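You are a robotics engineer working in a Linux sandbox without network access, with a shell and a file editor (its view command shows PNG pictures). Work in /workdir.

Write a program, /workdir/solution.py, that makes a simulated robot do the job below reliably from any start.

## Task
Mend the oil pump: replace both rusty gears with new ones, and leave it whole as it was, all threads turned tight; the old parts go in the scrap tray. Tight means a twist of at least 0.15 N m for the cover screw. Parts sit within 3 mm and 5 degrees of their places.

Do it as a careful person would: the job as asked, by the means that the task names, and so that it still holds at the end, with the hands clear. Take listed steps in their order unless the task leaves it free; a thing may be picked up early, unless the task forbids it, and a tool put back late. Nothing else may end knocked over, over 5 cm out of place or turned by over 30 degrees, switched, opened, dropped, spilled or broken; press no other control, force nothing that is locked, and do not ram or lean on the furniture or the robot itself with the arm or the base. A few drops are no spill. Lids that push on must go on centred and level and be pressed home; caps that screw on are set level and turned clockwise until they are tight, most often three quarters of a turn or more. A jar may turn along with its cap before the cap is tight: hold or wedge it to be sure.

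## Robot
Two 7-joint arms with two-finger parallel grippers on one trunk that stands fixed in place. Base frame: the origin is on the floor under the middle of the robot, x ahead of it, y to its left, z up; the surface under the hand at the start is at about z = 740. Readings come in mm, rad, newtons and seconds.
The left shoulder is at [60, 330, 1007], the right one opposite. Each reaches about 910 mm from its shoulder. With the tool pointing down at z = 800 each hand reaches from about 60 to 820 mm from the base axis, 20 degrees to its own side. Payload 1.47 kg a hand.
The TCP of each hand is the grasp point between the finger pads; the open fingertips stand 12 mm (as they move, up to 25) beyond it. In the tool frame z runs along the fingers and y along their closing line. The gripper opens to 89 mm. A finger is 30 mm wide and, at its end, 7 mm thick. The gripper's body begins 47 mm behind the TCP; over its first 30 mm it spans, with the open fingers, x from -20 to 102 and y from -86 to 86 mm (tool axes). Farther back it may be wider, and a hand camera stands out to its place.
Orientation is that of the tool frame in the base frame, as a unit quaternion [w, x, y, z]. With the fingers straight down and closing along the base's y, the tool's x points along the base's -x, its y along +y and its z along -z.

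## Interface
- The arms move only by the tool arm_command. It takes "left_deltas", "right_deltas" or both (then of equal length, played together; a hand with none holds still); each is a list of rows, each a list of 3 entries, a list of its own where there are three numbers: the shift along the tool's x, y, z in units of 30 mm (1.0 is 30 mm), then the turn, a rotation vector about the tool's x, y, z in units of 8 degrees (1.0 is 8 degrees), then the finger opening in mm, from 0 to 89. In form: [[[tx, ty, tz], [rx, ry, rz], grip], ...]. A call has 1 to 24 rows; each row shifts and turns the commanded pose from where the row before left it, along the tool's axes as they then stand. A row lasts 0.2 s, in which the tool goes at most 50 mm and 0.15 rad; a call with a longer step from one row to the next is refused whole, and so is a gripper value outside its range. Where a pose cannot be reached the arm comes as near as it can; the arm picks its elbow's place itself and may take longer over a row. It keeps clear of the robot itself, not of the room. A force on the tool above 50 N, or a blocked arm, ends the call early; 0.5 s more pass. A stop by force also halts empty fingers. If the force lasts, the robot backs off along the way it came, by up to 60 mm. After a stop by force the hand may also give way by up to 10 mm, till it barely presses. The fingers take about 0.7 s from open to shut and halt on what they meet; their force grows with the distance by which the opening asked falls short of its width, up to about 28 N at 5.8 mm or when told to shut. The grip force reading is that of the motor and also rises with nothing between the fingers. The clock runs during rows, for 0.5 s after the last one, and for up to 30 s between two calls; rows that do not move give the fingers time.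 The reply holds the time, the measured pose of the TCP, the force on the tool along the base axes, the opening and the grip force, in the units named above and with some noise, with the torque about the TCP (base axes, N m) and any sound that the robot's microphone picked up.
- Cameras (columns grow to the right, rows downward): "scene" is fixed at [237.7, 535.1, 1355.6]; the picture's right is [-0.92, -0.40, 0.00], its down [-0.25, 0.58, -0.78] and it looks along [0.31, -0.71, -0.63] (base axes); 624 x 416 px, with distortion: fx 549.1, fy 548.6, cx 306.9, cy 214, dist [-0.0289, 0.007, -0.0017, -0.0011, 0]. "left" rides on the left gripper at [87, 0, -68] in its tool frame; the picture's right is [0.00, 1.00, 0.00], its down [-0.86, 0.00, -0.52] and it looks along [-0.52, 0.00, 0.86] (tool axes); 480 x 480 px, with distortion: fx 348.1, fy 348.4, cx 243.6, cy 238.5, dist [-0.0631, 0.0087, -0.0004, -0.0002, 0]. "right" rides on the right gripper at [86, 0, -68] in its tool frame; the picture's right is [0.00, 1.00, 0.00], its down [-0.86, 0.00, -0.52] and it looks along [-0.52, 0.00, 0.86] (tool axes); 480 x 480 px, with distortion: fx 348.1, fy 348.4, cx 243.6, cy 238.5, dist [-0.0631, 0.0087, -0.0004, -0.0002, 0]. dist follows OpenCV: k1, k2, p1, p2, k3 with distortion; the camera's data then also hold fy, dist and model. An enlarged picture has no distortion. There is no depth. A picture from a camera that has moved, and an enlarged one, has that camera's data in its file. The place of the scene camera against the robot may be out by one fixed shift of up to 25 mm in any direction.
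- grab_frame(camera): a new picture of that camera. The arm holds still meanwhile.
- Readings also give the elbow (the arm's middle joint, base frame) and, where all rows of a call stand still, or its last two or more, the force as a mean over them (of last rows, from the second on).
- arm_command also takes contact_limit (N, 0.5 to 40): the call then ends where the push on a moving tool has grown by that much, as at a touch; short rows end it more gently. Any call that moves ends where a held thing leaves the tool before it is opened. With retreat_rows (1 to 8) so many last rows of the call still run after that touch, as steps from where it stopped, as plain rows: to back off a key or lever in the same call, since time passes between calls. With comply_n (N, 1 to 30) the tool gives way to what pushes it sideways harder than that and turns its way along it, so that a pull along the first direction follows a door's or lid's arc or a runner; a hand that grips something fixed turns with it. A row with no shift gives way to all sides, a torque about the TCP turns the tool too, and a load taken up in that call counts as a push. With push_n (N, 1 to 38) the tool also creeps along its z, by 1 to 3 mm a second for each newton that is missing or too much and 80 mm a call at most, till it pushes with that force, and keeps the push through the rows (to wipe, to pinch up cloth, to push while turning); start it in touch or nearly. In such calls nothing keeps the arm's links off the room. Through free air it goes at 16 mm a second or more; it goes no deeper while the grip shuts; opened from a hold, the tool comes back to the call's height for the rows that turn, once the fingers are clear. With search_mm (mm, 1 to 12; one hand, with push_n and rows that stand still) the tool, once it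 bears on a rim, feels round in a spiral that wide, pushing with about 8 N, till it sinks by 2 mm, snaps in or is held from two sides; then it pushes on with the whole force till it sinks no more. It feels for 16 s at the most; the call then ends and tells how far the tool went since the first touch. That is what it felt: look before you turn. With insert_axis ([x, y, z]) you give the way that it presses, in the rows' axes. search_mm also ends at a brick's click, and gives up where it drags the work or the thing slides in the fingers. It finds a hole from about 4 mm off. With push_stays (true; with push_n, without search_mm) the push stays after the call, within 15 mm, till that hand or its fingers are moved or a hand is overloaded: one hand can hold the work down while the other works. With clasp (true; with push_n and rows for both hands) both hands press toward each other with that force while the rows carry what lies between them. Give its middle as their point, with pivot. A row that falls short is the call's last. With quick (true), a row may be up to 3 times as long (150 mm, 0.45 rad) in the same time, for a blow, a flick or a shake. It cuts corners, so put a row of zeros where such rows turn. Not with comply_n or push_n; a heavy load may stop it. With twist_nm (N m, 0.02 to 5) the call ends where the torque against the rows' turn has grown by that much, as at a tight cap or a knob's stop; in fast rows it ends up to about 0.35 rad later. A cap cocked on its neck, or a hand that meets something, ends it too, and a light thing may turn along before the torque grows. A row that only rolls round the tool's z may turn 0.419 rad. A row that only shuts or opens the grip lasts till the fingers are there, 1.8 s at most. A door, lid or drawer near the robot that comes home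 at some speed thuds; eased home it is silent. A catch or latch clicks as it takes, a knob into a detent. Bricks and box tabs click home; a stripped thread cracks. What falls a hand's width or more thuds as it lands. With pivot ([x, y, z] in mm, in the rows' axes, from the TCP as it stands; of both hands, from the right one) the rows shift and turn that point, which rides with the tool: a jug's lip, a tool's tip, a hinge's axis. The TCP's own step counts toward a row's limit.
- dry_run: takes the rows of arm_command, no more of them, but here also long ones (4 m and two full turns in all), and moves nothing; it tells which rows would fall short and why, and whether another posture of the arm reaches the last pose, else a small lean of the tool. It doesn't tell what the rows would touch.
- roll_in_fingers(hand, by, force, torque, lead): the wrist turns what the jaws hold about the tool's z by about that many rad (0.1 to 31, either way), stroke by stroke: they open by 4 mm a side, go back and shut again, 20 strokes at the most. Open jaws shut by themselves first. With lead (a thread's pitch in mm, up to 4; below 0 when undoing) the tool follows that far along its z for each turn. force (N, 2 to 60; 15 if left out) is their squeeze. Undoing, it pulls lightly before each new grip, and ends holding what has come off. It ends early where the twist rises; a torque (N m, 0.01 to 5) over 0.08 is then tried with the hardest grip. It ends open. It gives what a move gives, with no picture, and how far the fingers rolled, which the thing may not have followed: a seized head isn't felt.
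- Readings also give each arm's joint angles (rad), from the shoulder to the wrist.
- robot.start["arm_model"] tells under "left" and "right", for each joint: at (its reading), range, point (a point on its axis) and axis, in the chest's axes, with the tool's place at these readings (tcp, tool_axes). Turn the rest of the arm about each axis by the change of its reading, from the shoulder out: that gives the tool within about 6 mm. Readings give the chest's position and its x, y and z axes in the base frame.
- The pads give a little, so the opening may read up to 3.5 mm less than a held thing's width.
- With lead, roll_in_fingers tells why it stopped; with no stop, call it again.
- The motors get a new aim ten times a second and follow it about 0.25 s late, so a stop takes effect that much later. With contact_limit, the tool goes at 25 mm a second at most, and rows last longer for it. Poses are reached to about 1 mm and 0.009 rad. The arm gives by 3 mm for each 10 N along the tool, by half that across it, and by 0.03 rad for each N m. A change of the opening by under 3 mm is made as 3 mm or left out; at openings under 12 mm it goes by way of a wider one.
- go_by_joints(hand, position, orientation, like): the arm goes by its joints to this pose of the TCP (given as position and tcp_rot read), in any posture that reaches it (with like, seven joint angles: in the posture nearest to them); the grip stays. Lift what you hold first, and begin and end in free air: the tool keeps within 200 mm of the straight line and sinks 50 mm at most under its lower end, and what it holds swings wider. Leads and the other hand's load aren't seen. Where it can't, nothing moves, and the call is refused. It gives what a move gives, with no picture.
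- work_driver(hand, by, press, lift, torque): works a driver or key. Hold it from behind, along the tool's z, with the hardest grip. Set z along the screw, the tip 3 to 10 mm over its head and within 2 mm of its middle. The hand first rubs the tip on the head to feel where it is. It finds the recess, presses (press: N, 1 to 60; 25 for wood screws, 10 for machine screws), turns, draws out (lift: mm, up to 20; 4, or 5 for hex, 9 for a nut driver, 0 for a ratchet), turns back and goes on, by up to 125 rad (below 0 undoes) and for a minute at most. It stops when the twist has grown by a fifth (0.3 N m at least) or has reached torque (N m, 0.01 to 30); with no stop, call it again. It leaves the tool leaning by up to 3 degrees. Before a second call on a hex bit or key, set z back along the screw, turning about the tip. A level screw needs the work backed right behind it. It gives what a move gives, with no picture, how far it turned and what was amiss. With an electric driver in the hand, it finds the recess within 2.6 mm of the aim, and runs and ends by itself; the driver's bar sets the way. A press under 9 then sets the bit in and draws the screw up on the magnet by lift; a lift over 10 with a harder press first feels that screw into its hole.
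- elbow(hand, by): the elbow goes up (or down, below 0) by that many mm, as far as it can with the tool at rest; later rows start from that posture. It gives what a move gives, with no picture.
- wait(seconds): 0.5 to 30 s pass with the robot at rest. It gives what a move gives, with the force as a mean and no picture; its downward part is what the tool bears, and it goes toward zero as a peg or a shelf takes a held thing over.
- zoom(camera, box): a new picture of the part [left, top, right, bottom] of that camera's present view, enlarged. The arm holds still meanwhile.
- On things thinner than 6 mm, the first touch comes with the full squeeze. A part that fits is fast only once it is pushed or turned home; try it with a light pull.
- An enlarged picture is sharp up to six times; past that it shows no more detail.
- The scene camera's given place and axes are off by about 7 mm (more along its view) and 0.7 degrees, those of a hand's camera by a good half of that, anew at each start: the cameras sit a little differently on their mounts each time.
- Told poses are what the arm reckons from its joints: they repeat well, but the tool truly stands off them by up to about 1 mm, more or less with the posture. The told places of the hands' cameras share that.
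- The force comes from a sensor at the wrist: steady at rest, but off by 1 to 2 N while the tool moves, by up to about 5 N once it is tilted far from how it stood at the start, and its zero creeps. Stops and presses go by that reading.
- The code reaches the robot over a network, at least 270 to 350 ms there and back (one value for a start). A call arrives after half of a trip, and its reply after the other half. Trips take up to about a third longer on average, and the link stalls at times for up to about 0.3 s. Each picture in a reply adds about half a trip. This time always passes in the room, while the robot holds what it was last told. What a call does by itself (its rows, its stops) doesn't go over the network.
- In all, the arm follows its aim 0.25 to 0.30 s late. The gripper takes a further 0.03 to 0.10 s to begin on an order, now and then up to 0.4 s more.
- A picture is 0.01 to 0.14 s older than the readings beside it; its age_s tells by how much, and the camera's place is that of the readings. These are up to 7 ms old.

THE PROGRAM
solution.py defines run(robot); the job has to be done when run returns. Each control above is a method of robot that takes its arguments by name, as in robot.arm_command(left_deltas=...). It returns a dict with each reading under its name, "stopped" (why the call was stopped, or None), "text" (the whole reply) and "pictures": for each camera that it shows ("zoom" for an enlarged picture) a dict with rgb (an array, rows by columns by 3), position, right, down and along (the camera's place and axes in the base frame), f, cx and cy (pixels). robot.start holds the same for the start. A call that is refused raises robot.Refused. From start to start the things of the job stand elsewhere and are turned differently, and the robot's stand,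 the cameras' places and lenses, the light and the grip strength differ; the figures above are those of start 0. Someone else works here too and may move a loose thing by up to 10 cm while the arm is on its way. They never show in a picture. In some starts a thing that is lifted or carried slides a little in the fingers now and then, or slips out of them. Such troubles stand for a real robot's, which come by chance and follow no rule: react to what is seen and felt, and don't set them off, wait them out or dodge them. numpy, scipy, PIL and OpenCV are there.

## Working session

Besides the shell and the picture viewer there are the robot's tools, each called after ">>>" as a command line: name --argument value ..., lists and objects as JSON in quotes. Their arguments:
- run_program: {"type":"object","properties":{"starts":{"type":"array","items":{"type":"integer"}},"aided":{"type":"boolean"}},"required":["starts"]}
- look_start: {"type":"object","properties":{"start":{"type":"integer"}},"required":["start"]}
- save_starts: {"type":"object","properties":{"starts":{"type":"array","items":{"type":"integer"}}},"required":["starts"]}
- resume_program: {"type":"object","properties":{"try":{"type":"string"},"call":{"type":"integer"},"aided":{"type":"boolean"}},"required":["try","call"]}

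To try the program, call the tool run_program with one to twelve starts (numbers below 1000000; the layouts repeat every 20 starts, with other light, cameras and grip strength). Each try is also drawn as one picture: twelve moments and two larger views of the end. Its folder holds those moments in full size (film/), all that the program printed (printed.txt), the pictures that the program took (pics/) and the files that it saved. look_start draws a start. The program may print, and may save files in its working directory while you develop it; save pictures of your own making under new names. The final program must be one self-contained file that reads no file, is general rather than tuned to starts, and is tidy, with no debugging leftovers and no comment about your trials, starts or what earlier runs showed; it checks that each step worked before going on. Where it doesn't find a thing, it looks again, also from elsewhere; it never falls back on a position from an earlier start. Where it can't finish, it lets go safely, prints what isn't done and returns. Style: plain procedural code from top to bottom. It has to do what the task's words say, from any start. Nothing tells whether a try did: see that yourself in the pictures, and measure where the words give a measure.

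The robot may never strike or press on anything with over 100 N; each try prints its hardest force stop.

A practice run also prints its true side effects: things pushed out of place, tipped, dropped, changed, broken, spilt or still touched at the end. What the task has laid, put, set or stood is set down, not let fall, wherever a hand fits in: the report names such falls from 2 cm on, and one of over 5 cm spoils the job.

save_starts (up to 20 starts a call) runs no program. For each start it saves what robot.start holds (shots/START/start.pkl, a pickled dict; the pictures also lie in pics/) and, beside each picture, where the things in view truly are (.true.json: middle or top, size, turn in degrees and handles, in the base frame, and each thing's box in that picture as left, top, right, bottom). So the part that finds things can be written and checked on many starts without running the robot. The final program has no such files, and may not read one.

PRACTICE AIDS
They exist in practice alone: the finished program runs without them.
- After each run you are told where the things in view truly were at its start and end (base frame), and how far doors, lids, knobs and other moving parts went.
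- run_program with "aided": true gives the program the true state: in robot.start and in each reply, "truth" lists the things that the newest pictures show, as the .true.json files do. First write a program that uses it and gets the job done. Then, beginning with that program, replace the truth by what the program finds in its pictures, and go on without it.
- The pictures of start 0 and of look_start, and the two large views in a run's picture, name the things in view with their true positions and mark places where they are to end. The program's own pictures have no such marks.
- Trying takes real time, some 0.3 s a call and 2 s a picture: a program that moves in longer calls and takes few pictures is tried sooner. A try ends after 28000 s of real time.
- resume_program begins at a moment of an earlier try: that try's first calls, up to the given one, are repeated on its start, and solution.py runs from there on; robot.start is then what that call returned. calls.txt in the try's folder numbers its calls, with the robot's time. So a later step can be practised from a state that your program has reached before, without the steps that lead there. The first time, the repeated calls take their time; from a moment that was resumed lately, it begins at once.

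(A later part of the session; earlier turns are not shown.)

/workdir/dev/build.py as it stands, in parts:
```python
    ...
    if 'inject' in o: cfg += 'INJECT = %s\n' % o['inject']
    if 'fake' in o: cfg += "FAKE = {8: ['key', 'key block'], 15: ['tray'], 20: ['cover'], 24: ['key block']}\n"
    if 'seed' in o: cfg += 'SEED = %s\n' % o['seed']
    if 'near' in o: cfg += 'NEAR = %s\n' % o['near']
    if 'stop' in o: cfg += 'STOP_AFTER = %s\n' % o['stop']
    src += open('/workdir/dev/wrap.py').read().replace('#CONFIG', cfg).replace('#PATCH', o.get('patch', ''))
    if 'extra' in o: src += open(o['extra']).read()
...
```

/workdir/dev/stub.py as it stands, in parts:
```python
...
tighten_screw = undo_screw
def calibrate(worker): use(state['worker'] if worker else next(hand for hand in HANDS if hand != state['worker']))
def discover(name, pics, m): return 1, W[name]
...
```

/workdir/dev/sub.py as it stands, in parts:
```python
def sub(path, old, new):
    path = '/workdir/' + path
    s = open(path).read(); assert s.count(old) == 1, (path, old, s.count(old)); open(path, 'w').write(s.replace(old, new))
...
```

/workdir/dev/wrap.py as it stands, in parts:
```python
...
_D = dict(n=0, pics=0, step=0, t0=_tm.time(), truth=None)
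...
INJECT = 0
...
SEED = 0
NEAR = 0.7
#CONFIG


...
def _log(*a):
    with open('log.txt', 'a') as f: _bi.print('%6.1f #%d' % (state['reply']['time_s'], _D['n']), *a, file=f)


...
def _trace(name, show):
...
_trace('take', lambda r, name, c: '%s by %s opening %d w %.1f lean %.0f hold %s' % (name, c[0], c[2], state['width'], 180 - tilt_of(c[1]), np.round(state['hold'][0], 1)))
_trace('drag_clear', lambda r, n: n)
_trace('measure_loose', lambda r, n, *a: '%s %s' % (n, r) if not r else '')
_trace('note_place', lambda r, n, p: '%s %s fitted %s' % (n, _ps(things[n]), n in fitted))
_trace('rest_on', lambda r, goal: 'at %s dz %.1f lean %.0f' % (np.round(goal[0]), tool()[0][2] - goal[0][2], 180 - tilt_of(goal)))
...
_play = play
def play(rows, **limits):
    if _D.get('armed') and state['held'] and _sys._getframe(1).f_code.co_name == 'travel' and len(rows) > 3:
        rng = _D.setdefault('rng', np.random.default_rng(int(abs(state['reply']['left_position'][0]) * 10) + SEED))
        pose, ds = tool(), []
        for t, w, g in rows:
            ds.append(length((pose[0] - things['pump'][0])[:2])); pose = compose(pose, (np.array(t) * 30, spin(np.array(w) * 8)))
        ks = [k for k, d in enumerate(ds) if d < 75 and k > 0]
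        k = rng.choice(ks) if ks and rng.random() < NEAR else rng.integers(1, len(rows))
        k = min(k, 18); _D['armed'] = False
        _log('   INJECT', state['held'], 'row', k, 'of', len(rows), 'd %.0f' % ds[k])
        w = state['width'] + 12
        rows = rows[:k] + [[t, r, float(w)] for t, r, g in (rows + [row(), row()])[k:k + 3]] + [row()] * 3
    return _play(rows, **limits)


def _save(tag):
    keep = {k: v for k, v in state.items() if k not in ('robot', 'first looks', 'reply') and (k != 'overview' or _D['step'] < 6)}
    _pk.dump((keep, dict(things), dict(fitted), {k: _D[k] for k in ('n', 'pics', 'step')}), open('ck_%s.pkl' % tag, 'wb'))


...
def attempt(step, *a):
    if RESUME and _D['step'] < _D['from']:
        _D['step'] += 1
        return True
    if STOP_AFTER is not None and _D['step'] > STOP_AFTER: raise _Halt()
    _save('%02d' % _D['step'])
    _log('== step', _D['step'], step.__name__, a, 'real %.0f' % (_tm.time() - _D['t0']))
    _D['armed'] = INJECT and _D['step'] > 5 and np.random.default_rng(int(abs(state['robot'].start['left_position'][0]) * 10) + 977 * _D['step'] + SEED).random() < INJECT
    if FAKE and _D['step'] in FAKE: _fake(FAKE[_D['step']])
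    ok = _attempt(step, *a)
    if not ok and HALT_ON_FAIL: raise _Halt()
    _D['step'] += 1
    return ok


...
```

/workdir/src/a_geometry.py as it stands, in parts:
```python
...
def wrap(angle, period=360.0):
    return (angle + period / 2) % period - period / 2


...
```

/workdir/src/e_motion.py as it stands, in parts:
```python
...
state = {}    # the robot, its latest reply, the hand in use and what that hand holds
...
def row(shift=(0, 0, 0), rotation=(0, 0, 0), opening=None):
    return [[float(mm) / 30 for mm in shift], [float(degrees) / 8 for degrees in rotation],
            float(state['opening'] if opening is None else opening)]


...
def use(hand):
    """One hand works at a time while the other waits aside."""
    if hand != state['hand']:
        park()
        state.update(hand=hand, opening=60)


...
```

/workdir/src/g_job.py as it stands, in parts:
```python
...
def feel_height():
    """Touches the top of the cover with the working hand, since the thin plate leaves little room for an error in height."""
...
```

```bash
cd /workdir && cat src/a_geometry.py src/b_seeing.py
```

```text
import contextlib
import functools
import itertools

import cv2
import numpy as np
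from scipy import ndimage
from scipy.optimize import least_squares
from scipy.spatial import ConvexHull
from scipy.spatial.transform import Rotation

TABLE = 740.0
UP = np.array([0.0, 0.0, 1.0])


# ---------------------------------------------------------------- geometry

def turn(axis, degrees):
    """Rotation matrix about 'x', 'y' or 'z'."""
    return Rotation.from_euler(axis, degrees, degrees=True).as_matrix()


def spin(vector):
    """Rotation matrix of a rotation vector in degrees."""
    return Rotation.from_rotvec(vector, degrees=True).as_matrix()


def spin_of(matrix):
    return Rotation.from_matrix(matrix).as_rotvec(degrees=True)


def wrap(angle, period=360.0):
    return (angle + period / 2) % period - period / 2


def heading(vector):
    return np.degrees(np.arctan2(vector[1], vector[0]))


def length(vector):
    return float(np.linalg.norm(vector))


def at_height(point, z):
    return np.array([point[0], point[1], z], float)


def flat_pose(x, y, z, yaw):
    """A pose is a pair of position and rotation matrix."""
    return np.array([x, y, z], float), turn('z', yaw)


def placed(pose, points):
    return np.asarray(points, float) @ pose[1].T + pose[0]


def local(pose, points):
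    return (np.asarray(points, float) - pose[0]) @ pose[1]


def compose(a, b):
    return placed(a, b[0]), a[1] @ b[1]


def relative(a, b):
    return local(a, b[0]), a[1].T @ b[1]


def inverse(pose):
    return -pose[0] @ pose[1], pose[1].T


def raised(pose, height):
    return pose[0] + UP * height, pose[1]


def tilt_of(pose):
    return np.degrees(np.arccos(np.clip(pose[1][2, 2], -1, 1)))


def yaw_of(pose):
    return heading(pose[1][:, 0])


# ---------------------------------------------------------------- shapes

def circle(radius, x=0.0, y=0.0, corners=24):
    angles = np.arange(corners) * 2 * np.pi / corners
    return np.c_[x + radius * np.cos(angles), y + radius * np.sin(angles)]


def mirrored(*quarter):
    return np.array([(x * i, y * j) for x, y in quarter for i in (1, -1) for j in (1, -1)], float)


def box(xs, ys, zs):
    return np.array([(x, y, z) for x in xs for y in ys for z in zs], float)


def prism(outline, low, high):
    return np.vstack([np.c_[outline, np.full(len(outline), z)] for z in (low, high)])


def lathe(*rings, x=0.0):
    """A round solid from its (radius, height) rings."""
    return np.vstack([np.c_[circle(radius, x), np.full(24, z)] for radius, z in rings])


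def bore(radius, x, z):
    """A flat lens that stands for the rim of a hole."""
    return np.vstack([lathe((radius, z + 0.05), x=x), [x, 0, z + 0.6], [x, 0, z - 0.6]])


def shape(solids, spacing, above=-np.inf):
    """Convex solids, with their face planes and with sample points along their edges."""
    planes, samples = [], []
    for corners in solids:
        hull = ConvexHull(corners)
        planes.append(np.unique(hull.equations.round(5), axis=0))
        for face, others in enumerate(hull.neighbors):
            for k, other in enumerate(others):
                first, second = hull.equations[face, :3], hull.equations[other, :3]
                if other < face or first @ second > 0.9999:
                    continue
                a, b = corners[np.delete(hull.simplices[face], k)]
                count = int(np.ceil(length(b - a) / spacing))
                points = [a + (b - a) * (i + 0.5) / count for i in range(count)]
                samples += [[point, (b - a) / count, first, second] for point in points if point[2] > above]
    points, steps, first, second = np.array(samples).transpose(1, 0, 2)
    return dict(solids=solids, planes=planes, points=points, steps=steps, first=first, second=second)


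def corners_of(body, pose):
    return placed(pose, np.vstack(body['solids']))


def distances(body, pose, points):
    """From each point to the body; too small rather than too large, and below zero inside."""
    points = local(pose, points)
    return np.min([(points @ planes[:, :3].T + planes[:, 3]).max(1) for planes in body['planes']], axis=0)


def gap(one, other):
    """The distance between two pairs of body and pose."""
    return min(distances(*a, placed(b[1], b[0]['points'])).min() for a, b in ((one, other), (other, one)))


def in_sight(body, points, eye, margin=-0.02):
    """Which of the points the body, grown by the margin, leaves open to the eye; all in the body's frame."""
    clear = np.ones(len(points), bool)
    for planes in body['planes']:
        near, far = points @ planes[:, :3].T + planes[:, 3] - margin, planes[:, :3] @ eye + planes[:, 3]
        crossing = near / np.where(near == far, 1e-9, near - far)
        enters = np.where(far < near, crossing, 0).max(1).clip(0)
        leaves = np.where(far >= near, crossing, 1).min(1)
        clear &= enters >= leaves
    return clear


def seen_edges(body, pose, eye):
    """Indices of the edge samples that show from the eye, as outline or as a sharp crease."""
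    eye = local(pose, eye)
    rays = eye - body['points']
    first, second = (body['first'] * rays).sum(1) > 0, (body['second'] * rays).sum(1) > 0
    sharp = (body['first'] * body['second']).sum(1) < 0.75
    index = np.flatnonzero((first != second) | (first & second & sharp))
    return index[in_sight(body, body['points'][index], eye)]


# ---------------------------------------------------------------- pictures and edge fitting

EDGE_CONTRAST = 0.035


def corrected(picture, correction):
    """The picture with its camera shifted (mm) and turned (degrees) in the camera's own axes."""
    return dict(picture, camera=compose(picture['camera'], (correction[:3], spin(correction[3:]))))


def to_pixels(picture, points):
    inside = local(picture['camera'], points)
    x, y = np.moveaxis(inside[..., :2] / np.maximum(inside[..., 2:], 1), -1, 0).clip(-1.5, 1.5)
    k1, k2, p1, p2 = picture['dist'][:4]
    square = x * x + y * y
    radial = 1 + k1 * square + k2 * square ** 2
    return np.stack([x * radial + 2 * p1 * x * y + p2 * (square + 2 * x * x),
                     y * radial + 2 * p2 * x * y + p1 * (square + 2 * y * y)], -1) * picture['focal'] + picture['centre']


def sample(image, pixels, border=cv2.BORDER_CONSTANT):
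    return cv2.remap(image, pixels.astype(np.float32), None, cv2.INTER_LINEAR, borderMode=border)


def ground(centre, half, step):
    """A level square of points about the centre, indexed by x and y."""
    offsets = np.arange(-round(half / step), round(half / step) + 1) * step
    return np.stack(np.meshgrid(offsets, offsets, [0.0], indexing='ij'), -1)[:, :, 0] + centre


def edge_field(picture, grid, step):
    """Edge directions of the picture laid on a level grid, as doubled angles of length 0 to 1."""
    pixels = to_pixels(picture, grid)
    coarseness = length(pixels[len(grid) // 2 + 1, len(grid) // 2] - pixels[len(grid) // 2, len(grid) // 2])
    image = sample(cv2.GaussianBlur(picture['image'], (0, 0), max(0.5, 0.45 * coarseness)), pixels, cv2.BORDER_REPLICATE)
    along, across = np.gradient(image, axis=(0, 1))
    field = np.dstack([(along ** 2 - across ** 2).sum(2), (2 * along * across).sum(2)]) / 3
    field /= np.linalg.norm(field, axis=2, keepdims=True) + EDGE_CONTRAST ** 2
    field *= sample(picture['open'], pixels)[..., None]
    return cv2.GaussianBlur(field.astype(np.float32), (0, 0), 0.7)


def search(body, poses, pictures, reach, step, rises=(0,)):
    """Slides each pose level by up to reach, at each rise; gives (match, pose) at the best place of each, best first."""
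    middle = placed(poses[0], (body['points'].max(0) + body['points'].min(0)) / 2)
    size = int(0.62 * length(np.ptp(body['points'], axis=0)) / step) + 2
    span = int(reach / step)
    grid = ground(middle, (size + span) * step, step)
    fields = [[edge_field(picture, grid + rise * UP, step) for rise in rises] for picture in pictures]
    results = []
    for pose in poses:
        total, weight = 0, 0
        for picture, layers in zip(pictures, fields):
            eye = picture['camera'][0]
            index = seen_edges(body, pose, eye)
            ends = [placed(pose, body['points'][index] + side * body['steps'][index]) - eye for side in (-0.5, 0.5)]
            a, b = [(eye + end * (middle[2] - eye[2]) / end[:, 2:] - middle)[:, :2] / step for end in ends]
            dx, dy = (b - a).T
            sizes = np.hypot(dx, dy) + 1e-6
            cells = np.round((a + b) / 2).astype(int).clip(-size, size) + size
            pattern = np.zeros((2 * size + 1, 2 * size + 1, 2), np.float32)
            np.add.at(pattern, tuple(cells.T), np.c_[dy * dy - dx * dx, -2 * dx * dy] / sizes[:, None])
            total = total + np.array([cv2.matchTemplate(field, pattern, cv2.TM_CCORR) for field in layers])
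            weight += sizes.sum()
        layer, i, j = np.unravel_index(total.argmax(), total.shape)
        results.append((total.max() / weight, (pose[0] + [(i - span) * step, (j - span) * step, rises[layer]], pose[1])))
    return sorted(results, key=lambda result: -result[0])


def trace_edges(body, pose, picture, reach):
    """Looks across each visible edge, up to reach mm to both sides, for its place in the picture."""
    index = seen_edges(body, pose, picture['camera'][0])
    points = body['points'][index]
    pixels = to_pixels(picture, placed(pose, points))
    along = to_pixels(picture, placed(pose, points + body['steps'][index])) - pixels
    sizes = np.linalg.norm(along, axis=1) + 1e-6
    normals = along[:, ::-1] * [1, -1] / sizes[:, None]
    scale = picture['focal'][0] / length(placed(pose, points.mean(0)) - picture['camera'][0])
    width = max(reach * scale, 1.5)
    offsets = np.arange(-np.ceil(width) - 2, np.ceil(width) + 2.1, 0.5)
    lines = pixels[:, None] + offsets[:, None] * normals[:, None]
    colours = sum(sample(picture['image'], lines + side * along[:, None], cv2.BORDER_REPLICATE) for side in (-0.33, 0, 0.33)) / 3
    contrast = np.sqrt((ndimage.gaussian_filter1d(colours, 1.6, axis=1, order=1, mode='nearest') ** 2).mean(2)) * 4
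    peaks = contrast[:, 1:-1] * (contrast[:, 1:-1] >= contrast[:, :-2]) * (contrast[:, 1:-1] > contrast[:, 2:])
    best = (np.sqrt(peaks) * np.exp(-(offsets[1:-1] / width) ** 2)).argmax(1) + 1
    before, top, after = (contrast[np.arange(len(best)), best + i] for i in (-1, 0, 1))
    shifts = offsets[best] + 0.5 * ((after - before) / (2 * (2 * top - before - after) + 1e-9)).clip(-0.5, 0.5)
    shown = sample(picture['open'], pixels[:, None])[:, 0] * sizes / scale
    strength = top ** 2 / (top ** 2 + EDGE_CONTRAST ** 2) * (abs(shifts) < width)
    for screen, place in picture.get('screens', ()):
        clear = in_sight(screen, local(place, placed(pose, points)), local(place, picture['camera'][0]), 1)
        shown, strength = shown * np.where(clear, 1, 0.3), strength * clear
    return dict(points=points, pixels=pixels + shifts[:, None] * normals, normals=normals / scale,
                weights=shown * strength, shown=shown, misses=shifts / scale, grain=max(0.25, 0.6 / scale))


def fit(body, arrange, spreads, reaches, numbers=None):
    """Finds the numbers for which arrange(numbers), a pose and its pictures, puts the body's edges on those seen.

    Gives the numbers and the share of the edges that were met."""
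    spreads = np.array(spreads, float)
    numbers = np.zeros(len(spreads)) if numbers is None else numbers
    for reach in reaches:
        pose, pictures = arrange(numbers)
        traces = [trace_edges(body, pose, picture, reach) for picture in pictures]

        def misses(trial):
            pose, pictures = arrange(trial)
            parts = [0.5 * trial / spreads]
            for picture, trace in zip(pictures, traces):
                miss = ((to_pixels(picture, placed(pose, trace['points'])) - trace['pixels']) * trace['normals']).sum(1)
                soft = max(trace['grain'], 0.35 * reach)
                parts.append(np.sign(miss) * soft * np.sqrt(trace['weights'] * np.log1p((miss / soft) ** 2)))
            return np.concatenate(parts)

        numbers = least_squares(misses, numbers, x_scale=spreads, max_nfev=6).x
    pose, pictures = arrange(numbers)
    traces = [trace_edges(body, pose, picture, reaches[-1]) for picture in pictures]
    met = sum(trace['weights'] @ np.exp(-0.5 * (trace['misses'] / trace['grain'] / 1.5) ** 2) for trace in traces)
    return numbers, met / (sum(trace['shown'].sum() for trace in traces) + 1)


def nudged(pose, numbers):
    """The pose shifted by x, y and turned about z, and with six numbers also raised and leaned."""
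    x, y, yaw, z, lean_x, lean_y = np.r_[numbers, 0, 0, 0, 0][:6]
    return pose[0] + [x, y, z], spin([lean_x, lean_y, yaw]) @ pose[1]


def settle(body, pose, pictures, reaches, spreads=(5, 5, 8)):
    numbers, share = fit(body, lambda numbers: (nudged(pose, numbers), pictures), spreads, reaches)
    return share, nudged(pose, numbers)


def camera_error(body, pose, pictures):
    """From views of one fixed body with the hand rolled differently: (share, camera correction, body's pose)."""
    def arrange(numbers):
        return nudged(pose, numbers[:3]), [corrected(picture, numbers[3:]) for picture in pictures]

    spreads = np.array([5, 5, 3, 5, 5, 8, 0.5, 0.5, 0.5])
    corners = body['points'][::15]
    targets = []
    for picture in pictures:
        rough = search(body, [nudged(pose, [0, 0, yaw]) for yaw in (0, -3, 3)], [picture], 30, 1.5)[0][1]
        targets.append(to_pixels(picture, placed(settle(body, rough, [picture], [5, 3, 2, 1], (5, 5, 3, 8, 1, 1))[1], corners)))

    def misses(numbers):
        pose, views = arrange(numbers)
        pixels = [to_pixels(view, placed(pose, corners)) for view in views]
        return np.r_[0.2 * (np.array(pixels) - targets).ravel(), numbers / spreads]

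    numbers = least_squares(misses, np.zeros(9), x_scale=spreads, loss='soft_l1', f_scale=0.5).x
    numbers, share = fit(body, arrange, spreads, [2.5, 1.5, 1, 0.7], numbers)
    return share, numbers[3:], arrange(numbers)[0]
```

```bash
cd /workdir && cat src/c_models.py src/d_finding.py; cat dev/vz.py dev/t_seat.py dev/sm.py dev/lg.sh dev/sub.py
```

```text
# ---------------------------------------------------------------- the things of the job (mm)

SCREW_SPAN, SEAT_SPAN, PITCH = 44.5, 15.0, 1.25
HOUSING_TOP, PLATE_TOP, COVER_TOP, BOSS_TOP = 56.0, 62.0, 78.0, 92.0
HEAD_TOP, SOCKET_DEPTH, THREAD_LENGTH = 86.6, 5.6, 7.5
GEAR_SEAT, KEY_DEPTH = 48.0, 5.5
OUTLINE = mirrored((26, 26.8), (33, 25), (53.5, 7), (55.1, 0))
BASE = [prism(mirrored((80, 55)), 0, 10), prism(circle(10, 0, 34.5), -39.5, 39.5)[:, [0, 2, 1]]]
BASE += [prism(circle(4.9, x, y, 6), 10, 16.5) for x, y in mirrored((69, 44))]
SIDES = (-1, 1)


def boss(z):
    return np.vstack([prism(mirrored((23.6, 6.2), (21, 9.2)), z, z + 11.5), prism(mirrored((21, 6.4)), z, z + 15)])


PUMP_COVERED = shape(BASE + [prism(OUTLINE, 10, COVER_TOP), prism(mirrored((21, 6.4)), COVER_TOP, 93)], 3)
PUMP_SHUT = shape(PUMP_COVERED['solids'] + [prism(circle(6.4, side * SCREW_SPAN), COVER_TOP, 86) for side in SIDES], 3)
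PUMP_PLATED = shape(BASE + [prism(OUTLINE, 10, PLATE_TOP)] + [bore(5.2, side * SCREW_SPAN, PLATE_TOP) for side in SIDES]
                    + [lathe((6, PLATE_TOP), (6, 71), (5, 72), x=side * SEAT_SPAN) for side in SIDES], 3)
PUMP_OPEN = shape(BASE + [prism(OUTLINE, 10, HOUSING_TOP)] + [bore(radius, side * x, HOUSING_TOP) for side in SIDES
                                                              for radius, x in ((4.2, SCREW_SPAN), (19.6, SEAT_SPAN))], 3)
PLATE = shape([prism(OUTLINE, 0, 6)] + [bore(radius, side * x, 6) for side in SIDES
                                        for radius, x in ((5.2, SCREW_SPAN), (7, SEAT_SPAN))], 3)
COVER = shape([prism(OUTLINE, 0, 16), boss(16)], 3)
HEAD = shape([lathe((6.58, -8), (6.58, -0.45), (6.15, 0)), bore(3.75, 0, 0)], 1.5)

TOOTH = np.vstack([prism(np.array([(r, side * half) for r, half in rim for side in SIDES]), low, high) for rim, low, high in (
    (((10.5, 1.2), (14.5, 1.3), (17.9, 0.45)), -12.2, 7), (((10.5, 1.1), (14.5, 1.15), (17.35, 0.25)), -13.5, 8.5))])
GEAR_SOLIDS = [TOOTH @ turn('z', 36 * k).T for k in range(10)]
GEAR_SOLIDS += [lathe((11, -13.5), (11, 8.5)), lathe((5, -24.5), (6, -23.5), (6, 23.5), (5, 24.5))]
GEAR, GEAR_SEATED = shape(GEAR_SOLIDS, 2.5), shape(GEAR_SOLIDS, 2, above=7.5)
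TEETH = shape([prism(circle(18.3, corners=12), -13.5, 8.5)], 4)

KEY_HANDLE = np.vstack([prism(mirrored((9, 3), (4, 8)), -27, 27), prism(mirrored((3.9, 2.9)), -32, 32)])
KEY_SHAFT = np.vstack([prism(circle(3.43, corners=6), 1.2, 70), prism(circle(2.2, corners=6), 0, 70)])
KEY = shape([KEY_HANDLE[:, ::-1] + [0, 0, 75.4], KEY_SHAFT, lathe((4.3, 52.4), (8.2, 67.4))], 2)
KEY_BLOCK = shape([prism(mirrored((30, 30)), 0, 39.5), bore(4, 0, 39.5)], 3)
KEY_IN_BLOCK = shape(KEY_BLOCK['solids'] + [solid + KEY_DEPTH * UP for solid in KEY['solids']], 3)
GEAR_BLOCK = shape([prism(mirrored((55, 50)), 0, 30)], 4)
TRAY = shape([box((-60, 60), (-55, 55), (0, 4))] + [box((side * 56, side * 60), (-55, 55), (0, 30)) for side in SIDES]
             + [box((-60, 60), (side * 51, side * 55), (0, 30)) for side in SIDES], 4)
LEAFLET = shape([(sheet - [0, 0, 66]) @ turn('y', 30).T + [0, 0, 57] for sheet in (
    box((0, 1), (-85, 335), (0, 141)), box((-0.1, 0), (-68.5, 68.5), (19, 113)), box((-0.1, 0), (76, 229), (8, 141)))], 6)


SEATS = {'plate': flat_pose(0, 0, HOUSING_TOP, 0), 'cover': flat_pose(0, 0, PLATE_TOP, 0)}
RESTS = {'gear': (0, 44, 90, 125, 180), 'key': (90,), 'plate': (0,), 'cover': (0,)}
BODIES = {'cover': COVER, 'plate': PLATE, 'gear': GEAR, 'key': KEY, 'key block': KEY_BLOCK, 'tray': TRAY}
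BULKS = {kind: shape(solids, 10) for kind, solids in {
    'pump': BASE + [prism(OUTLINE, 10, HOUSING_TOP)],
    'cover': COVER['solids'] + [prism(circle(6.5, side * SCREW_SPAN, corners=8), -16, 33) for side in SIDES],
    'plate': PLATE['solids'][:1],
    'gear': TEETH['solids'] + [prism(circle(6.2, corners=8), -24.5, 24.5)],
    'key': KEY['solids'][:2], 'key block': KEY_BLOCK['solids'], 'gear block': GEAR_BLOCK['solids'], 'tray': TRAY['solids'],
    'leaflet': [np.array([(x, y, z) for x, z in ((-35, 0), (118, 266), (162, 0)) for y in (-87, 337)], float)]}.items()}


def fingertip(opening):
    """How far the fingers reach beyond the TCP."""
    return np.interp(opening, (0, 25, 40, 55, 70, 89), (24.8, 25.4, 24.2, 22.2, 18.7, 12.4))


def hand_solids(opening):
    """The gripper in its tool frame: fingertips, fingers and knuckles, then body, camera and wrist."""
    tip = fingertip(opening)
    solids = []
    for side in SIDES:
        inner = side * opening / 2
        solids += [box((-15, 15), (inner, inner + side * 7), (tip - 8, tip)),
                   box((-15, 15), (inner, inner + side * 14), (tip - 40, tip - 8)),
                   box((-19, 19), (inner + side * 3, inner + side * 40), (-47, tip - 38))]
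    return solids + [box((-22, 104), (-45, 45), (-100, -47)), box((-22, 40), (-86, 86), (-100, -47)),
                     box((-78, 60), (-55, 55), (-200, -110)), prism(circle(75, corners=8), -310, -205)]


@functools.cache
def hand_bulk(opening):
    return shape(hand_solids(opening), 12)


# ---------------------------------------------------------------- finding things in pictures

def without(picture, solids, margin=0):
    """The picture with the parts that these solids cover left out."""
    shown = picture['open'].copy()
    for corners in solids:
        outline = cv2.convexHull(to_pixels(picture, corners).round().astype(np.int32))
        cv2.fillConvexPoly(shown, outline, 0)
        cv2.polylines(shown, [outline], True, 0, 2 * margin + 1)
    return dict(picture, open=shown)


def tints(picture):
    """Log ratios of red to green and of green to blue, counted from the bench's own colour."""
    image = np.log(cv2.GaussianBlur(picture['image'], (0, 0), 1) + 0.02)
    ratios = image[..., :2] - image[..., 1:]
    light = image[..., 1] * picture['open'] - 9 * (1 - picture['open'])
    return ratios - np.median(ratios[light > np.percentile(light, 60)], axis=0)


def colour_cue(low, high):
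    return lambda picture: ((tints(picture) > low) & (tints(picture) < high)).all(2).astype(np.float32)


def metal_cue(picture):
    """How crowded with crisp edges the picture is."""
    grey = cv2.GaussianBlur(picture['image'].mean(2), (0, 0), 0.6)
    crisp = abs(grey - cv2.GaussianBlur(grey, (0, 0), 1.5)) / np.median(grey[picture['open'] > 0])
    return (crisp / 0.06).clip(0, 1) ** 2


def likely_places(pictures, cue, grid, radius, count):
    """The points of a level grid where most views show the cue, strongest first."""
    radius /= length(grid[1, 0] - grid[0, 0])
    total, views = 0, 0
    for picture in pictures:
        pixels = to_pixels(picture, grid)
        shown = sample(picture['open'], pixels)
        total, views = total + shown * sample(cue(picture), pixels), views + shown
    score = ndimage.gaussian_filter(total, radius / 2) / (ndimage.gaussian_filter(views, radius / 2) + 0.5)
    peaks = np.argwhere((score == ndimage.maximum_filter(score, int(3 * radius))) & (score > 0.03))
    return [grid[i, j] for i, j in sorted(peaks, key=lambda peak: -score[tuple(peak)])[:count]]


def match(body, poses, pictures, reach, step, spreads=(5, 5, 8, 1.5)):
    """Share of edges met and pose, for the best of these poses once slid and fitted."""
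    rough = search(body, poses, pictures, reach, step)[0][1]
    return settle(body, rough, pictures, step * np.array([2.5, 1.5, 0.9, 0.5]), spreads)


def showing(pictures, point):
    pixels = [to_pixels(picture, np.array([[point]])) for picture in pictures]
    return [picture for picture, pixel in zip(pictures, pixels) if sample(picture['open'], pixel)[0, 0] > 0.5]


BLUE = colour_cue((-0.5, -0.6), (-0.06, -0.15))
RED = colour_cue((0.3, -0.4), (1.5, 0.1))
BRASS = colour_cue((0.03, 0.22), (0.35, 0.9))
WOOD = colour_cue((0.07, 0.05), (0.3, 0.4))
LOOKS = {
    'pump': (PUMP_SHUT, BLUE, 10, 70, range(-180, 0, 10)),
    'tray': (TRAY, RED, 10, 55, range(-180, 0, 6)),
    'gear block': (GEAR_BLOCK, WOOD, 30, 50, range(-180, 0, 6)),
    'key block': (KEY_IN_BLOCK, RED, 85, 20, range(-180, 0, 6)),
    'leaflet': (LEAFLET, BLUE, 57, 45, range(-30, 31, 2))}
TUMBLES = {'gear': (180, 12, (0, 18), 1.2), 'key': (180, 12, range(0, 180, 15), 2.5),
           'plate': (90, 15, range(0, 180, 6), 3), 'cover': (60, 15, range(0, 180, 6), 3)}


def best_of(found):
    """The pair of share and pose that has the highest share."""
    return max(found, key=lambda result: result[0], default=(0, None))


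def home_in(body, yaws, pictures, point, reach):
    """Matches an upright body within reach of the point, and twice more from the place found, where its view is truer."""
    found = []
    for reach in (reach, 25, 10):
        found.append(match(body, [flat_pose(*point[:2], TABLE, yaw) for yaw in yaws], pictures, reach, 2.5))
        point = found[-1][1][0]
    return best_of(found)


def discover(name, pictures, middle):
    """Tries a thing's shape wherever the pictures show its colour round the middle."""
    body, cue, height, radius, yaws = LOOKS[name]
    points = likely_places(pictures, cue, ground(at_height(middle, TABLE + height), 420, 4), radius, 5)
    return best_of(home_in(body, yaws, showing(pictures, point), point, 45) for point in points if showing(pictures, point))


def on_bench(body, pose):
    return raised(pose, TABLE - corners_of(body, pose)[:, 2].min())


def centred(body, point, rotation):
    """The pose that has the middle of the body at the point."""
    return point - rotation @ (body['points'].max(0) + body['points'].min(0)) / 2, rotation


def match_resting(kind, pictures, point, reach):
    """Tries all the ways in which a thing can rest on the bare bench near the point."""
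    body, found = BODIES[kind], []
    step, spacing, spreads = (0.8, 10, (3, 3, 6, 1.5, 2, 2)) if kind == 'gear' else (1.5, 4, (5, 5, 8, 1.5))
    for tilt, roll in [(tilt, 90) for tilt in RESTS[kind]] + [(90, 0)] * (kind == 'gear'):
        yaws = range(0, 360, spacing) if tilt % 180 else range(0, 36, 6) if kind == 'gear' else range(0, 180, spacing)
        poses = [on_bench(body, centred(body, point, turn('z', yaw) @ turn('y', tilt) @ turn('z', roll))) for yaw in yaws]
        found.append(match(body, poses, pictures, reach, step, spreads))
    share, pose = best_of(found)
    return share, on_bench(body, pose)


def match_tumbled(kind, pictures, point, reach, rises, hovering):
    """Tries a thing in every attitude and at every rise over the point, then fits the likeliest few of each place.

    hovering(pose) tells how far a pose is from anything that could bear it."""
    body, (steepest, spacing, rolls, step) = BODIES[kind], TUMBLES[kind]
    rotations = [turn('z', yaw) @ turn('y', tilt) @ turn('z', roll) for tilt in range(0, steepest + 1, spacing) for roll in rolls
                 for yaw in np.linspace(0, 360, 1 + int(360 / spacing * np.sin(np.radians(tilt))), endpoint=False)]
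    chosen = []
    for _, pose in search(body, [centred(body, point, rotation) for rotation in rotations], pictures, reach, step, rises):
        if len(chosen) < 24 and sum(length(pose[0] - other[0]) < 12 for other in chosen) < 6 and hovering(pose) < 12:
            chosen.append(pose)

    def refined(pose):
        share, pose = settle(body, pose, pictures, np.geomspace(2.5 * step, 0.5, 6), (4, 4, 8, 4, 8, 8))
        return share * (hovering(pose) < 4), pose

    best = best_of(map(refined, chosen))
    if kind == 'gear' and chosen:
        return best_of([best, refined(compose(best[1], (-5 * UP, turn('x', 180))))])
    return best


def looks_rusty(pose, picture):
    points = GEAR['points'][seen_edges(GEAR, pose, picture['camera'][0])] * 0.85
    return np.median(sample(tints(picture).sum(2), to_pixels(picture, placed(pose, points)[:, None]))) > 0.19
import pickle, sys, glob, json, time
for f in sorted(glob.glob('/workdir/src/[a-d]_*.py')): exec(open(f).read())
def load(path, corr=None):
    d = pickle.load(open(path if path.endswith('.pkl') else path + '.pkl', 'rb'))
    if 'image' in d: return d
    rgb = d['rgb']; im = rgb.astype(np.float32)
    A = np.array([d['right'], d['down'], d['along']], float).T; u, _, vt = np.linalg.svd(A)
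    op = np.ones(rgb.shape[:2], np.float32); op[:2] = op[-2:] = 0; op[:, :2] = op[:, -2:] = 0
    p = dict(rgb=rgb, image=im / 160, camera=(np.array(d['position'], float), u @ vt), focal=np.array([d['f'], d.get('fy', d['f'])]), centre=np.array([d['cx'], d['cy']]), dist=d.get('dist', [0] * 5), open=op, truth=d.get('truth'), tcp=d.get('tcp'))
    return p if corr is None else corrected(p, corr)
def tru(p, name): return [t for t in p['truth'] if t['name'] == name and 'centre' in t]
def ortho(p, centre, half, step):
    return sample(p['rgb'], to_pixels(p, ground(np.array(centre, float), half, step)))
def overlay(p, items, k=2, col=(0, 255, 0)):
    im = cv2.resize(p['rgb'], None, fx=k, fy=k, interpolation=cv2.INTER_CUBIC)
    for body, pose in items:
        i = seen_edges(body, pose, p['camera'][0])
        a, b = [(to_pixels(p, placed(pose, body['points'][i] + s * body['steps'][i])) + 0.5) * k - 0.5 for s in (-0.25, 0.25)]
        for q, r in zip(a, b): cv2.line(im, tuple(int(x) for x in q * 16), tuple(int(x) for x in r * 16), col, 1, cv2.LINE_AA, 4)
    return im
def sheet(path, ims, cols, size=None, labels=None):
    size = size or ims[0].shape[1]
    h = int(size * ims[0].shape[0] / ims[0].shape[1])
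    out = np.zeros((h * ((len(ims) - 1) // cols + 1), size * cols, 3), np.uint8)
    for i, im in enumerate(ims):
        if im.dtype != np.uint8: im = (np.clip(im, 0, 1) * 255).astype(np.uint8)
        if im.ndim == 2: im = np.dstack([im] * 3)
        t = cv2.resize(im, (size, h), interpolation=cv2.INTER_AREA if im.shape[1] > size else cv2.INTER_CUBIC).copy()
        if labels: cv2.putText(t, str(labels[i]), (3, 14), 0, 0.45, (255, 255, 0), 1)
        out[i // cols * h:(i // cols + 1) * h, i % cols * size:(i % cols + 1) * size] = t
    cv2.imwrite(path, out[..., ::-1])
def gridded(p, centre, half, step, every=5):
    im = ortho(p, centre, half, step).copy(); n = im.shape[0]; c = n // 2
    for k in range(-int(half // every), int(half // every) + 1):
        x = int(round(c + k * every / step))
        if 0 <= x < n:
            col = (255, 0, 0) if k == 0 else (0, 255, 255) if k % 2 == 0 else (0, 120, 120)
            im[x, ::4] = col; im[::4, x] = col
    return im
def dimfit(build, q, free, sets, spacing, reaches, verbose=True):
    """sets: list of dict(arrange, spreads, n). joint fit of dims"""
    for reach in reaches:
        sol = build(q); B = shape(sol, spacing)
        # sample -> vertex weights
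        V = np.vstack(sol); W = []; base = 0
        for corners in sol:
            hull = ConvexHull(corners)
            for face, others in enumerate(hull.neighbors):
                for k, other in enumerate(others):
                    if other < face or hull.equations[face, :3] @ hull.equations[other, :3] > 0.9999: continue
                    ia, ib = np.delete(hull.simplices[face], k); c = int(np.ceil(length(corners[ib] - corners[ia]) / spacing))
                    W += [(base + ia, base + ib, (i + .5) / c) for i in range(c)]
            base += len(corners)
        W = np.array(W); ia, ib, fr = W[:, 0].astype(int), W[:, 1].astype(int), W[:, 2:]
        D = []
        for k in free:
            dV = (np.vstack(build(dict(q, **{k: q[k] + 0.01}))) - V) / 0.01; D.append(dV[ia] * (1 - fr) + dV[ib] * fr)
        H = np.eye(len(free)) * 2.0; g = np.zeros(len(free)); shares = []
        for S in sets:
            n0 = S['n']; ar = S['arrange']
            n, sh = fit(B, lambda n: ar(n + n0), S['spreads'], [reach] * 2); S['n'] = n = n + n0; shares.append(sh)
            pose, pics = ar(n); Jl, Jd, r = [], [], []
            alt = [ar(n + 0.01 * e) for e in np.eye(len(n))]
            for j, p in enumerate(pics):
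                t = trace_edges(B, pose, p, reach); idx = seen_edges(B, pose, p['camera'][0])
                f = lambda p, pose, pts: ((to_pixels(p, placed(pose, pts)) - t['pixels']) * t['normals']).sum(1)
                m = f(p, pose, t['points']); w = np.sqrt(t['weights'] / (1 + (m / max(t['grain'], .35 * reach)) ** 2))
                Jl.append(np.array([(f(a[1][j], a[0], t['points']) - m) / 0.01 * w for a in alt]).T)
                Jd.append(np.array([(f(p, pose, t['points'] + 0.01 * d[idx]) - m) / 0.01 * w for d in D]).T); r.append(m * w)
            Jl, Jd, r = np.vstack(Jl), np.vstack(Jd), np.concatenate(r)
            A = np.linalg.inv(Jl.T @ Jl + np.diag(0.25 / np.array(S['spreads']) ** 2))
            H += Jd.T @ Jd - Jd.T @ Jl @ A @ Jl.T @ Jd; g += Jd.T @ r - Jd.T @ Jl @ A @ Jl.T @ r
        st = -np.linalg.solve(H, g)
        for k, d in zip(free, st): q[k] += d
        if verbose: print(reach, 'share %.3f' % np.mean(shares), {k: round(float(q[k]), 2) for k in free})
    return q
import os
CAL = pickle.load(open('/workdir/dev/cal2.pkl', 'rb')) if os.path.exists('/workdir/dev/cal2.pkl') else {}
MNT = {}
def rundir(s): return glob.glob(f'/workdir/runs/01[45]_start{s}/')[0]
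def mount(s, h):
    if (s, h) not in MNT:
        ps = [load(rundir(s) + f'cal{h}_{i}') for i in range(3)]
        A = np.vstack([np.c_[p['tcp'][1], np.eye(3)] for p in ps]); y = np.concatenate([p['camera'][0] - p['tcp'][0] for p in ps])
        x = np.linalg.lstsq(np.vstack([A, [0, 0, 0, 0, 0, 1]]), np.r_[y, 0], rcond=None)[0]
        MNT[s, h] = (x[:3], Rotation.from_matrix([p['tcp'][1].T @ p['camera'][1] for p in ps]).mean().as_matrix()), x[3:]
    return MNT[s, h]
def ld(s, name, h='right', cal=True):
    p = load(rundir(s) + name)
    try: m, b = mount(s, h)
    except Exception: return p
    p['camera'] = (p['camera'][0] - b, p['camera'][1]); R = p['camera'][1] @ m[1].T
    p['tool'] = (p['camera'][0] - R @ m[0], R)
    return corrected(p, CAL[s, h][0]) if cal and (s, h) in CAL else p
STARTS = (24, 25, 26, 27, 28, 29, 30, 31, 32, 33, 35)
np.set_printoptions(suppress=True, linewidth=200)
def ldp(s, i):
    p = pickle.load(open(f'/workdir/runs/{s}/p{i:03d}.pkl', 'rb')); p['rgb'] = p['image']; p['image'] = p['image'].astype(np.float32) / 160; p['open'] = p['open'].astype(np.float32); return p
np.set_printoptions(suppress=True, precision=2, linewidth=200)
import sys; sys.path.insert(0,'/workdir/dev')
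from vz import *
import re, glob
for f in sorted(glob.glob("/workdir/src/[e-g]_*.py")): exec(open(f).read())
def go(run, ids):
    for i in ids:
        p = ldp(run, i)
        things.clear(); things.update(p['things']); fitted.clear(); fitted.update(p['fitted'])
        state.update(held=p['held'], hold=p['hold'], astray=set())
        out=[]
        for side in SIDES:
            s, pose = seated_gear(past_load(p), side)
            w = pump_point(side*SEAT_SPAN, 48)
            there = [t['name'] for t in p['truth'] if 'centre' in t and 'gear' in t['name'] and length(np.array(t['centre'])-w)<5]
            out.append('%.2f dz %.1f %s' % (s, pose[0][2]-48, there))
        print(run, i, p['held'], round(p['tool'][0][2]), out)
go('044_start130', [36,37,38,39,40,51,52])
for run in ('044_start129','044_start133','044_start135','044_start139'):
    L=open('/workdir/runs/%s/log.txt'%run).read()
    go(run, sorted({int(x) for x in re.findall(r'PUMP_OPEN pic \[(\d+)\]', L)}))
"""sm.py run... : one-screen summary of dev runs"""
import sys, re, glob
import numpy as np
for run in sorted(sum([glob.glob('/workdir/runs/%s*' % a) for a in sys.argv[1:]], [])):
    import os; L = open(run + ('/log.txt' if os.path.exists(run + '/log.txt') else '/printed.txt')).read().split('\n')
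    print('##', run.split('/')[-1], [l for l in L if 'mended' in l or 'Not done' in l or 'Traceback' in l], L[-2][:40])
    step = 0; out = []
    for l in L:
        l = re.sub(' +', ' ', l)
        m = re.search(r'== step (\d+)', l)
        if m: step = int(m.group(1))
        if 'Setback' in l or 'SOUND' in l or ('STOP' in l and 'torque grew' not in l): out.append('s%d %s' % (step, l[:130]))
        m = re.search(r'measure_hold +(\w+) .*share ([\d.]+).* n \[(.*)\]', l)
        if m:
            n = np.array(eval(m.group(3)))
            if np.abs(n[:3]).max() > 2 or np.abs(n[3:5]).max() > 2.5 or float(m.group(2)) < 0.4: out.append('s%d hold %s %s %s' % (step, m.group(1), m.group(2), n.round(1).tolist()))
        m = re.search(r'press_home (.*) calls (\d+) (.*) tip', l)
        if m and int(m.group(2)) > 2: out.append('s%d press %s x%s' % (step, m.group(1), m.group(2)))
        m = re.search(r'(measure_pump|measure_loose|put_in|seated_gear|camera_error|match_key|sight_screw HEAD)(.*?) pic.*share ([\d.]+)', l)
        if m and float(m.group(3)) < 0.52: out.append('s%d low %s%s %s' % (step, m.group(1), m.group(2), m.group(3)))
    print('  ' + '; '.join(out))
    T = '\n'.join(L)
    print('  bites %d missed %d; takes %d; snug %s' % (T.count('next_bite'), T.count('next_bite False'), len(re.findall(r'# *\d+ +take ', T)), re.findall(r'snug (\w+ T [-\d.]+)', T)),
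          'rises', re.findall(r'sight_screw rise ([-\d.]+)', T))
#!/bin/bash
# lg.sh run [from-step [to-step]] : compact log
f=/workdir/runs/$1/log.txt; [ -f $f ] || f=/workdir/runs/$1/printed.txt
sed -n "/== step ${2:-0} /,/== step ${3:-99} /p" $f | grep -v "truth\|measure_pump\|  HEAD pic" | sed -E 's/ +/ /g; s/pic \[[0-9, ]*\] //; s/stopped in row//; s/the commanded pose.*//; s/ [0-9.]+s$//; s/ n $//' | cut -c1-${W:-170}
def sub(path, old, new):
    path = '/workdir/' + path
    s = open(path).read(); assert s.count(old) == 1, (path, old, s.count(old)); open(path, 'w').write(s.replace(old, new))
def between(path, a, b, new):
    path = '/workdir/' + path
    s = open(path).read(); i = s.index(a); j = s.index(b, i + 1) if b else len(s); open(path, 'w').write(s[:i] + new + s[j:])
```

```bash
cd /workdir && cat > /tmp/e1.py <<'EOF'
import sys; sys.path.insert(0,'/workdir/dev')
from sub import *
sub('dev/wrap.py', "_D['step'] < 6", "_D['step'] < 7")
sub('dev/wrap.py', "_D['step'] > 5", "_D['step'] > 6")
sub('dev/wrap.py', "co_name == 'travel'", "co_name == 'go_across' and WHERE == 'travel'")
sub('dev/wrap.py', "NEAR = 0.7\n", "NEAR = 0.7\nWHERE = 'travel'\n")
sub('dev/wrap.py', "    return _play(rows, **limits)\n", """    if _D.get('armed') and state['held'] and WHERE != 'travel' and _sys._getframe(1).f_code.co_name == 'move':
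        rng = _D.setdefault('rng', np.random.default_rng(int(abs(state['reply']['left_position'][0]) * 10) + SEED))
        caller = _sys._getframe(2).f_code.co_name
        w = float(state['width'] + 12)
        if caller == 'lift' and 'lift' in WHERE:
            _D['armed'] = False
            h = rng.choice([3, 6, 10, 16, 25])
            _log('   INJECT lift', state['held'], h)
            rows = [row((0, 0, -h)), row(), row(opening=w), row(opening=w), row((0, 0, h - 36)), row(), row(), row()]; limits = {}
        elif caller in ('press_home', 'rest_on') and 'down' in WHERE:
            _D['armed'] = False
            _log('   INJECT down', state['held'])
            rows = [[t, r, w] for t, r, g in [row()] + rows] + [row()] * 3
    return _play(rows, **limits)
""")
sub('dev/wrap.py', "_trace('drag_clear', lambda r, n: n)\n", "_trace('drag_clear', lambda r, n: n)\n_trace('feel_height', lambda r: str(state['height error']))\n")
sub('dev/build.py', "{8: ['key', 'key block'], 15: ['tray'], 20: ['cover'], 24: ['key block']}", "{9: ['key', 'key block'], 16: ['tray'], 21: ['cover'], 25: ['key block']}")
sub('dev/build.py', "    if 'seed' in o:", "    if 'where' in o: cfg += 'WHERE = %r\\n' % o['where']\n    if 'seed' in o:")
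sub('dev/stub.py', "def calibrate(worker)", "def feel_height(): use(state['worker'])\ndef calibrate(worker)")
EOF
python3 /tmp/e1.py && python3 dev/build.py dev halt=0 && python3 dev/stub.py 0 1 0 3 7 12
```

```text
2015 lines
layout 0 The pump is mended.
     sim 337 calls 135 cpu 13
layout 3 The pump is mended.
     sim 236 calls 97 cpu 8
layout 7 The pump is mended.
     sim 281 calls 118 cpu 11
layout 12 The pump is mended.
     sim 208 calls 88 cpu 6
```

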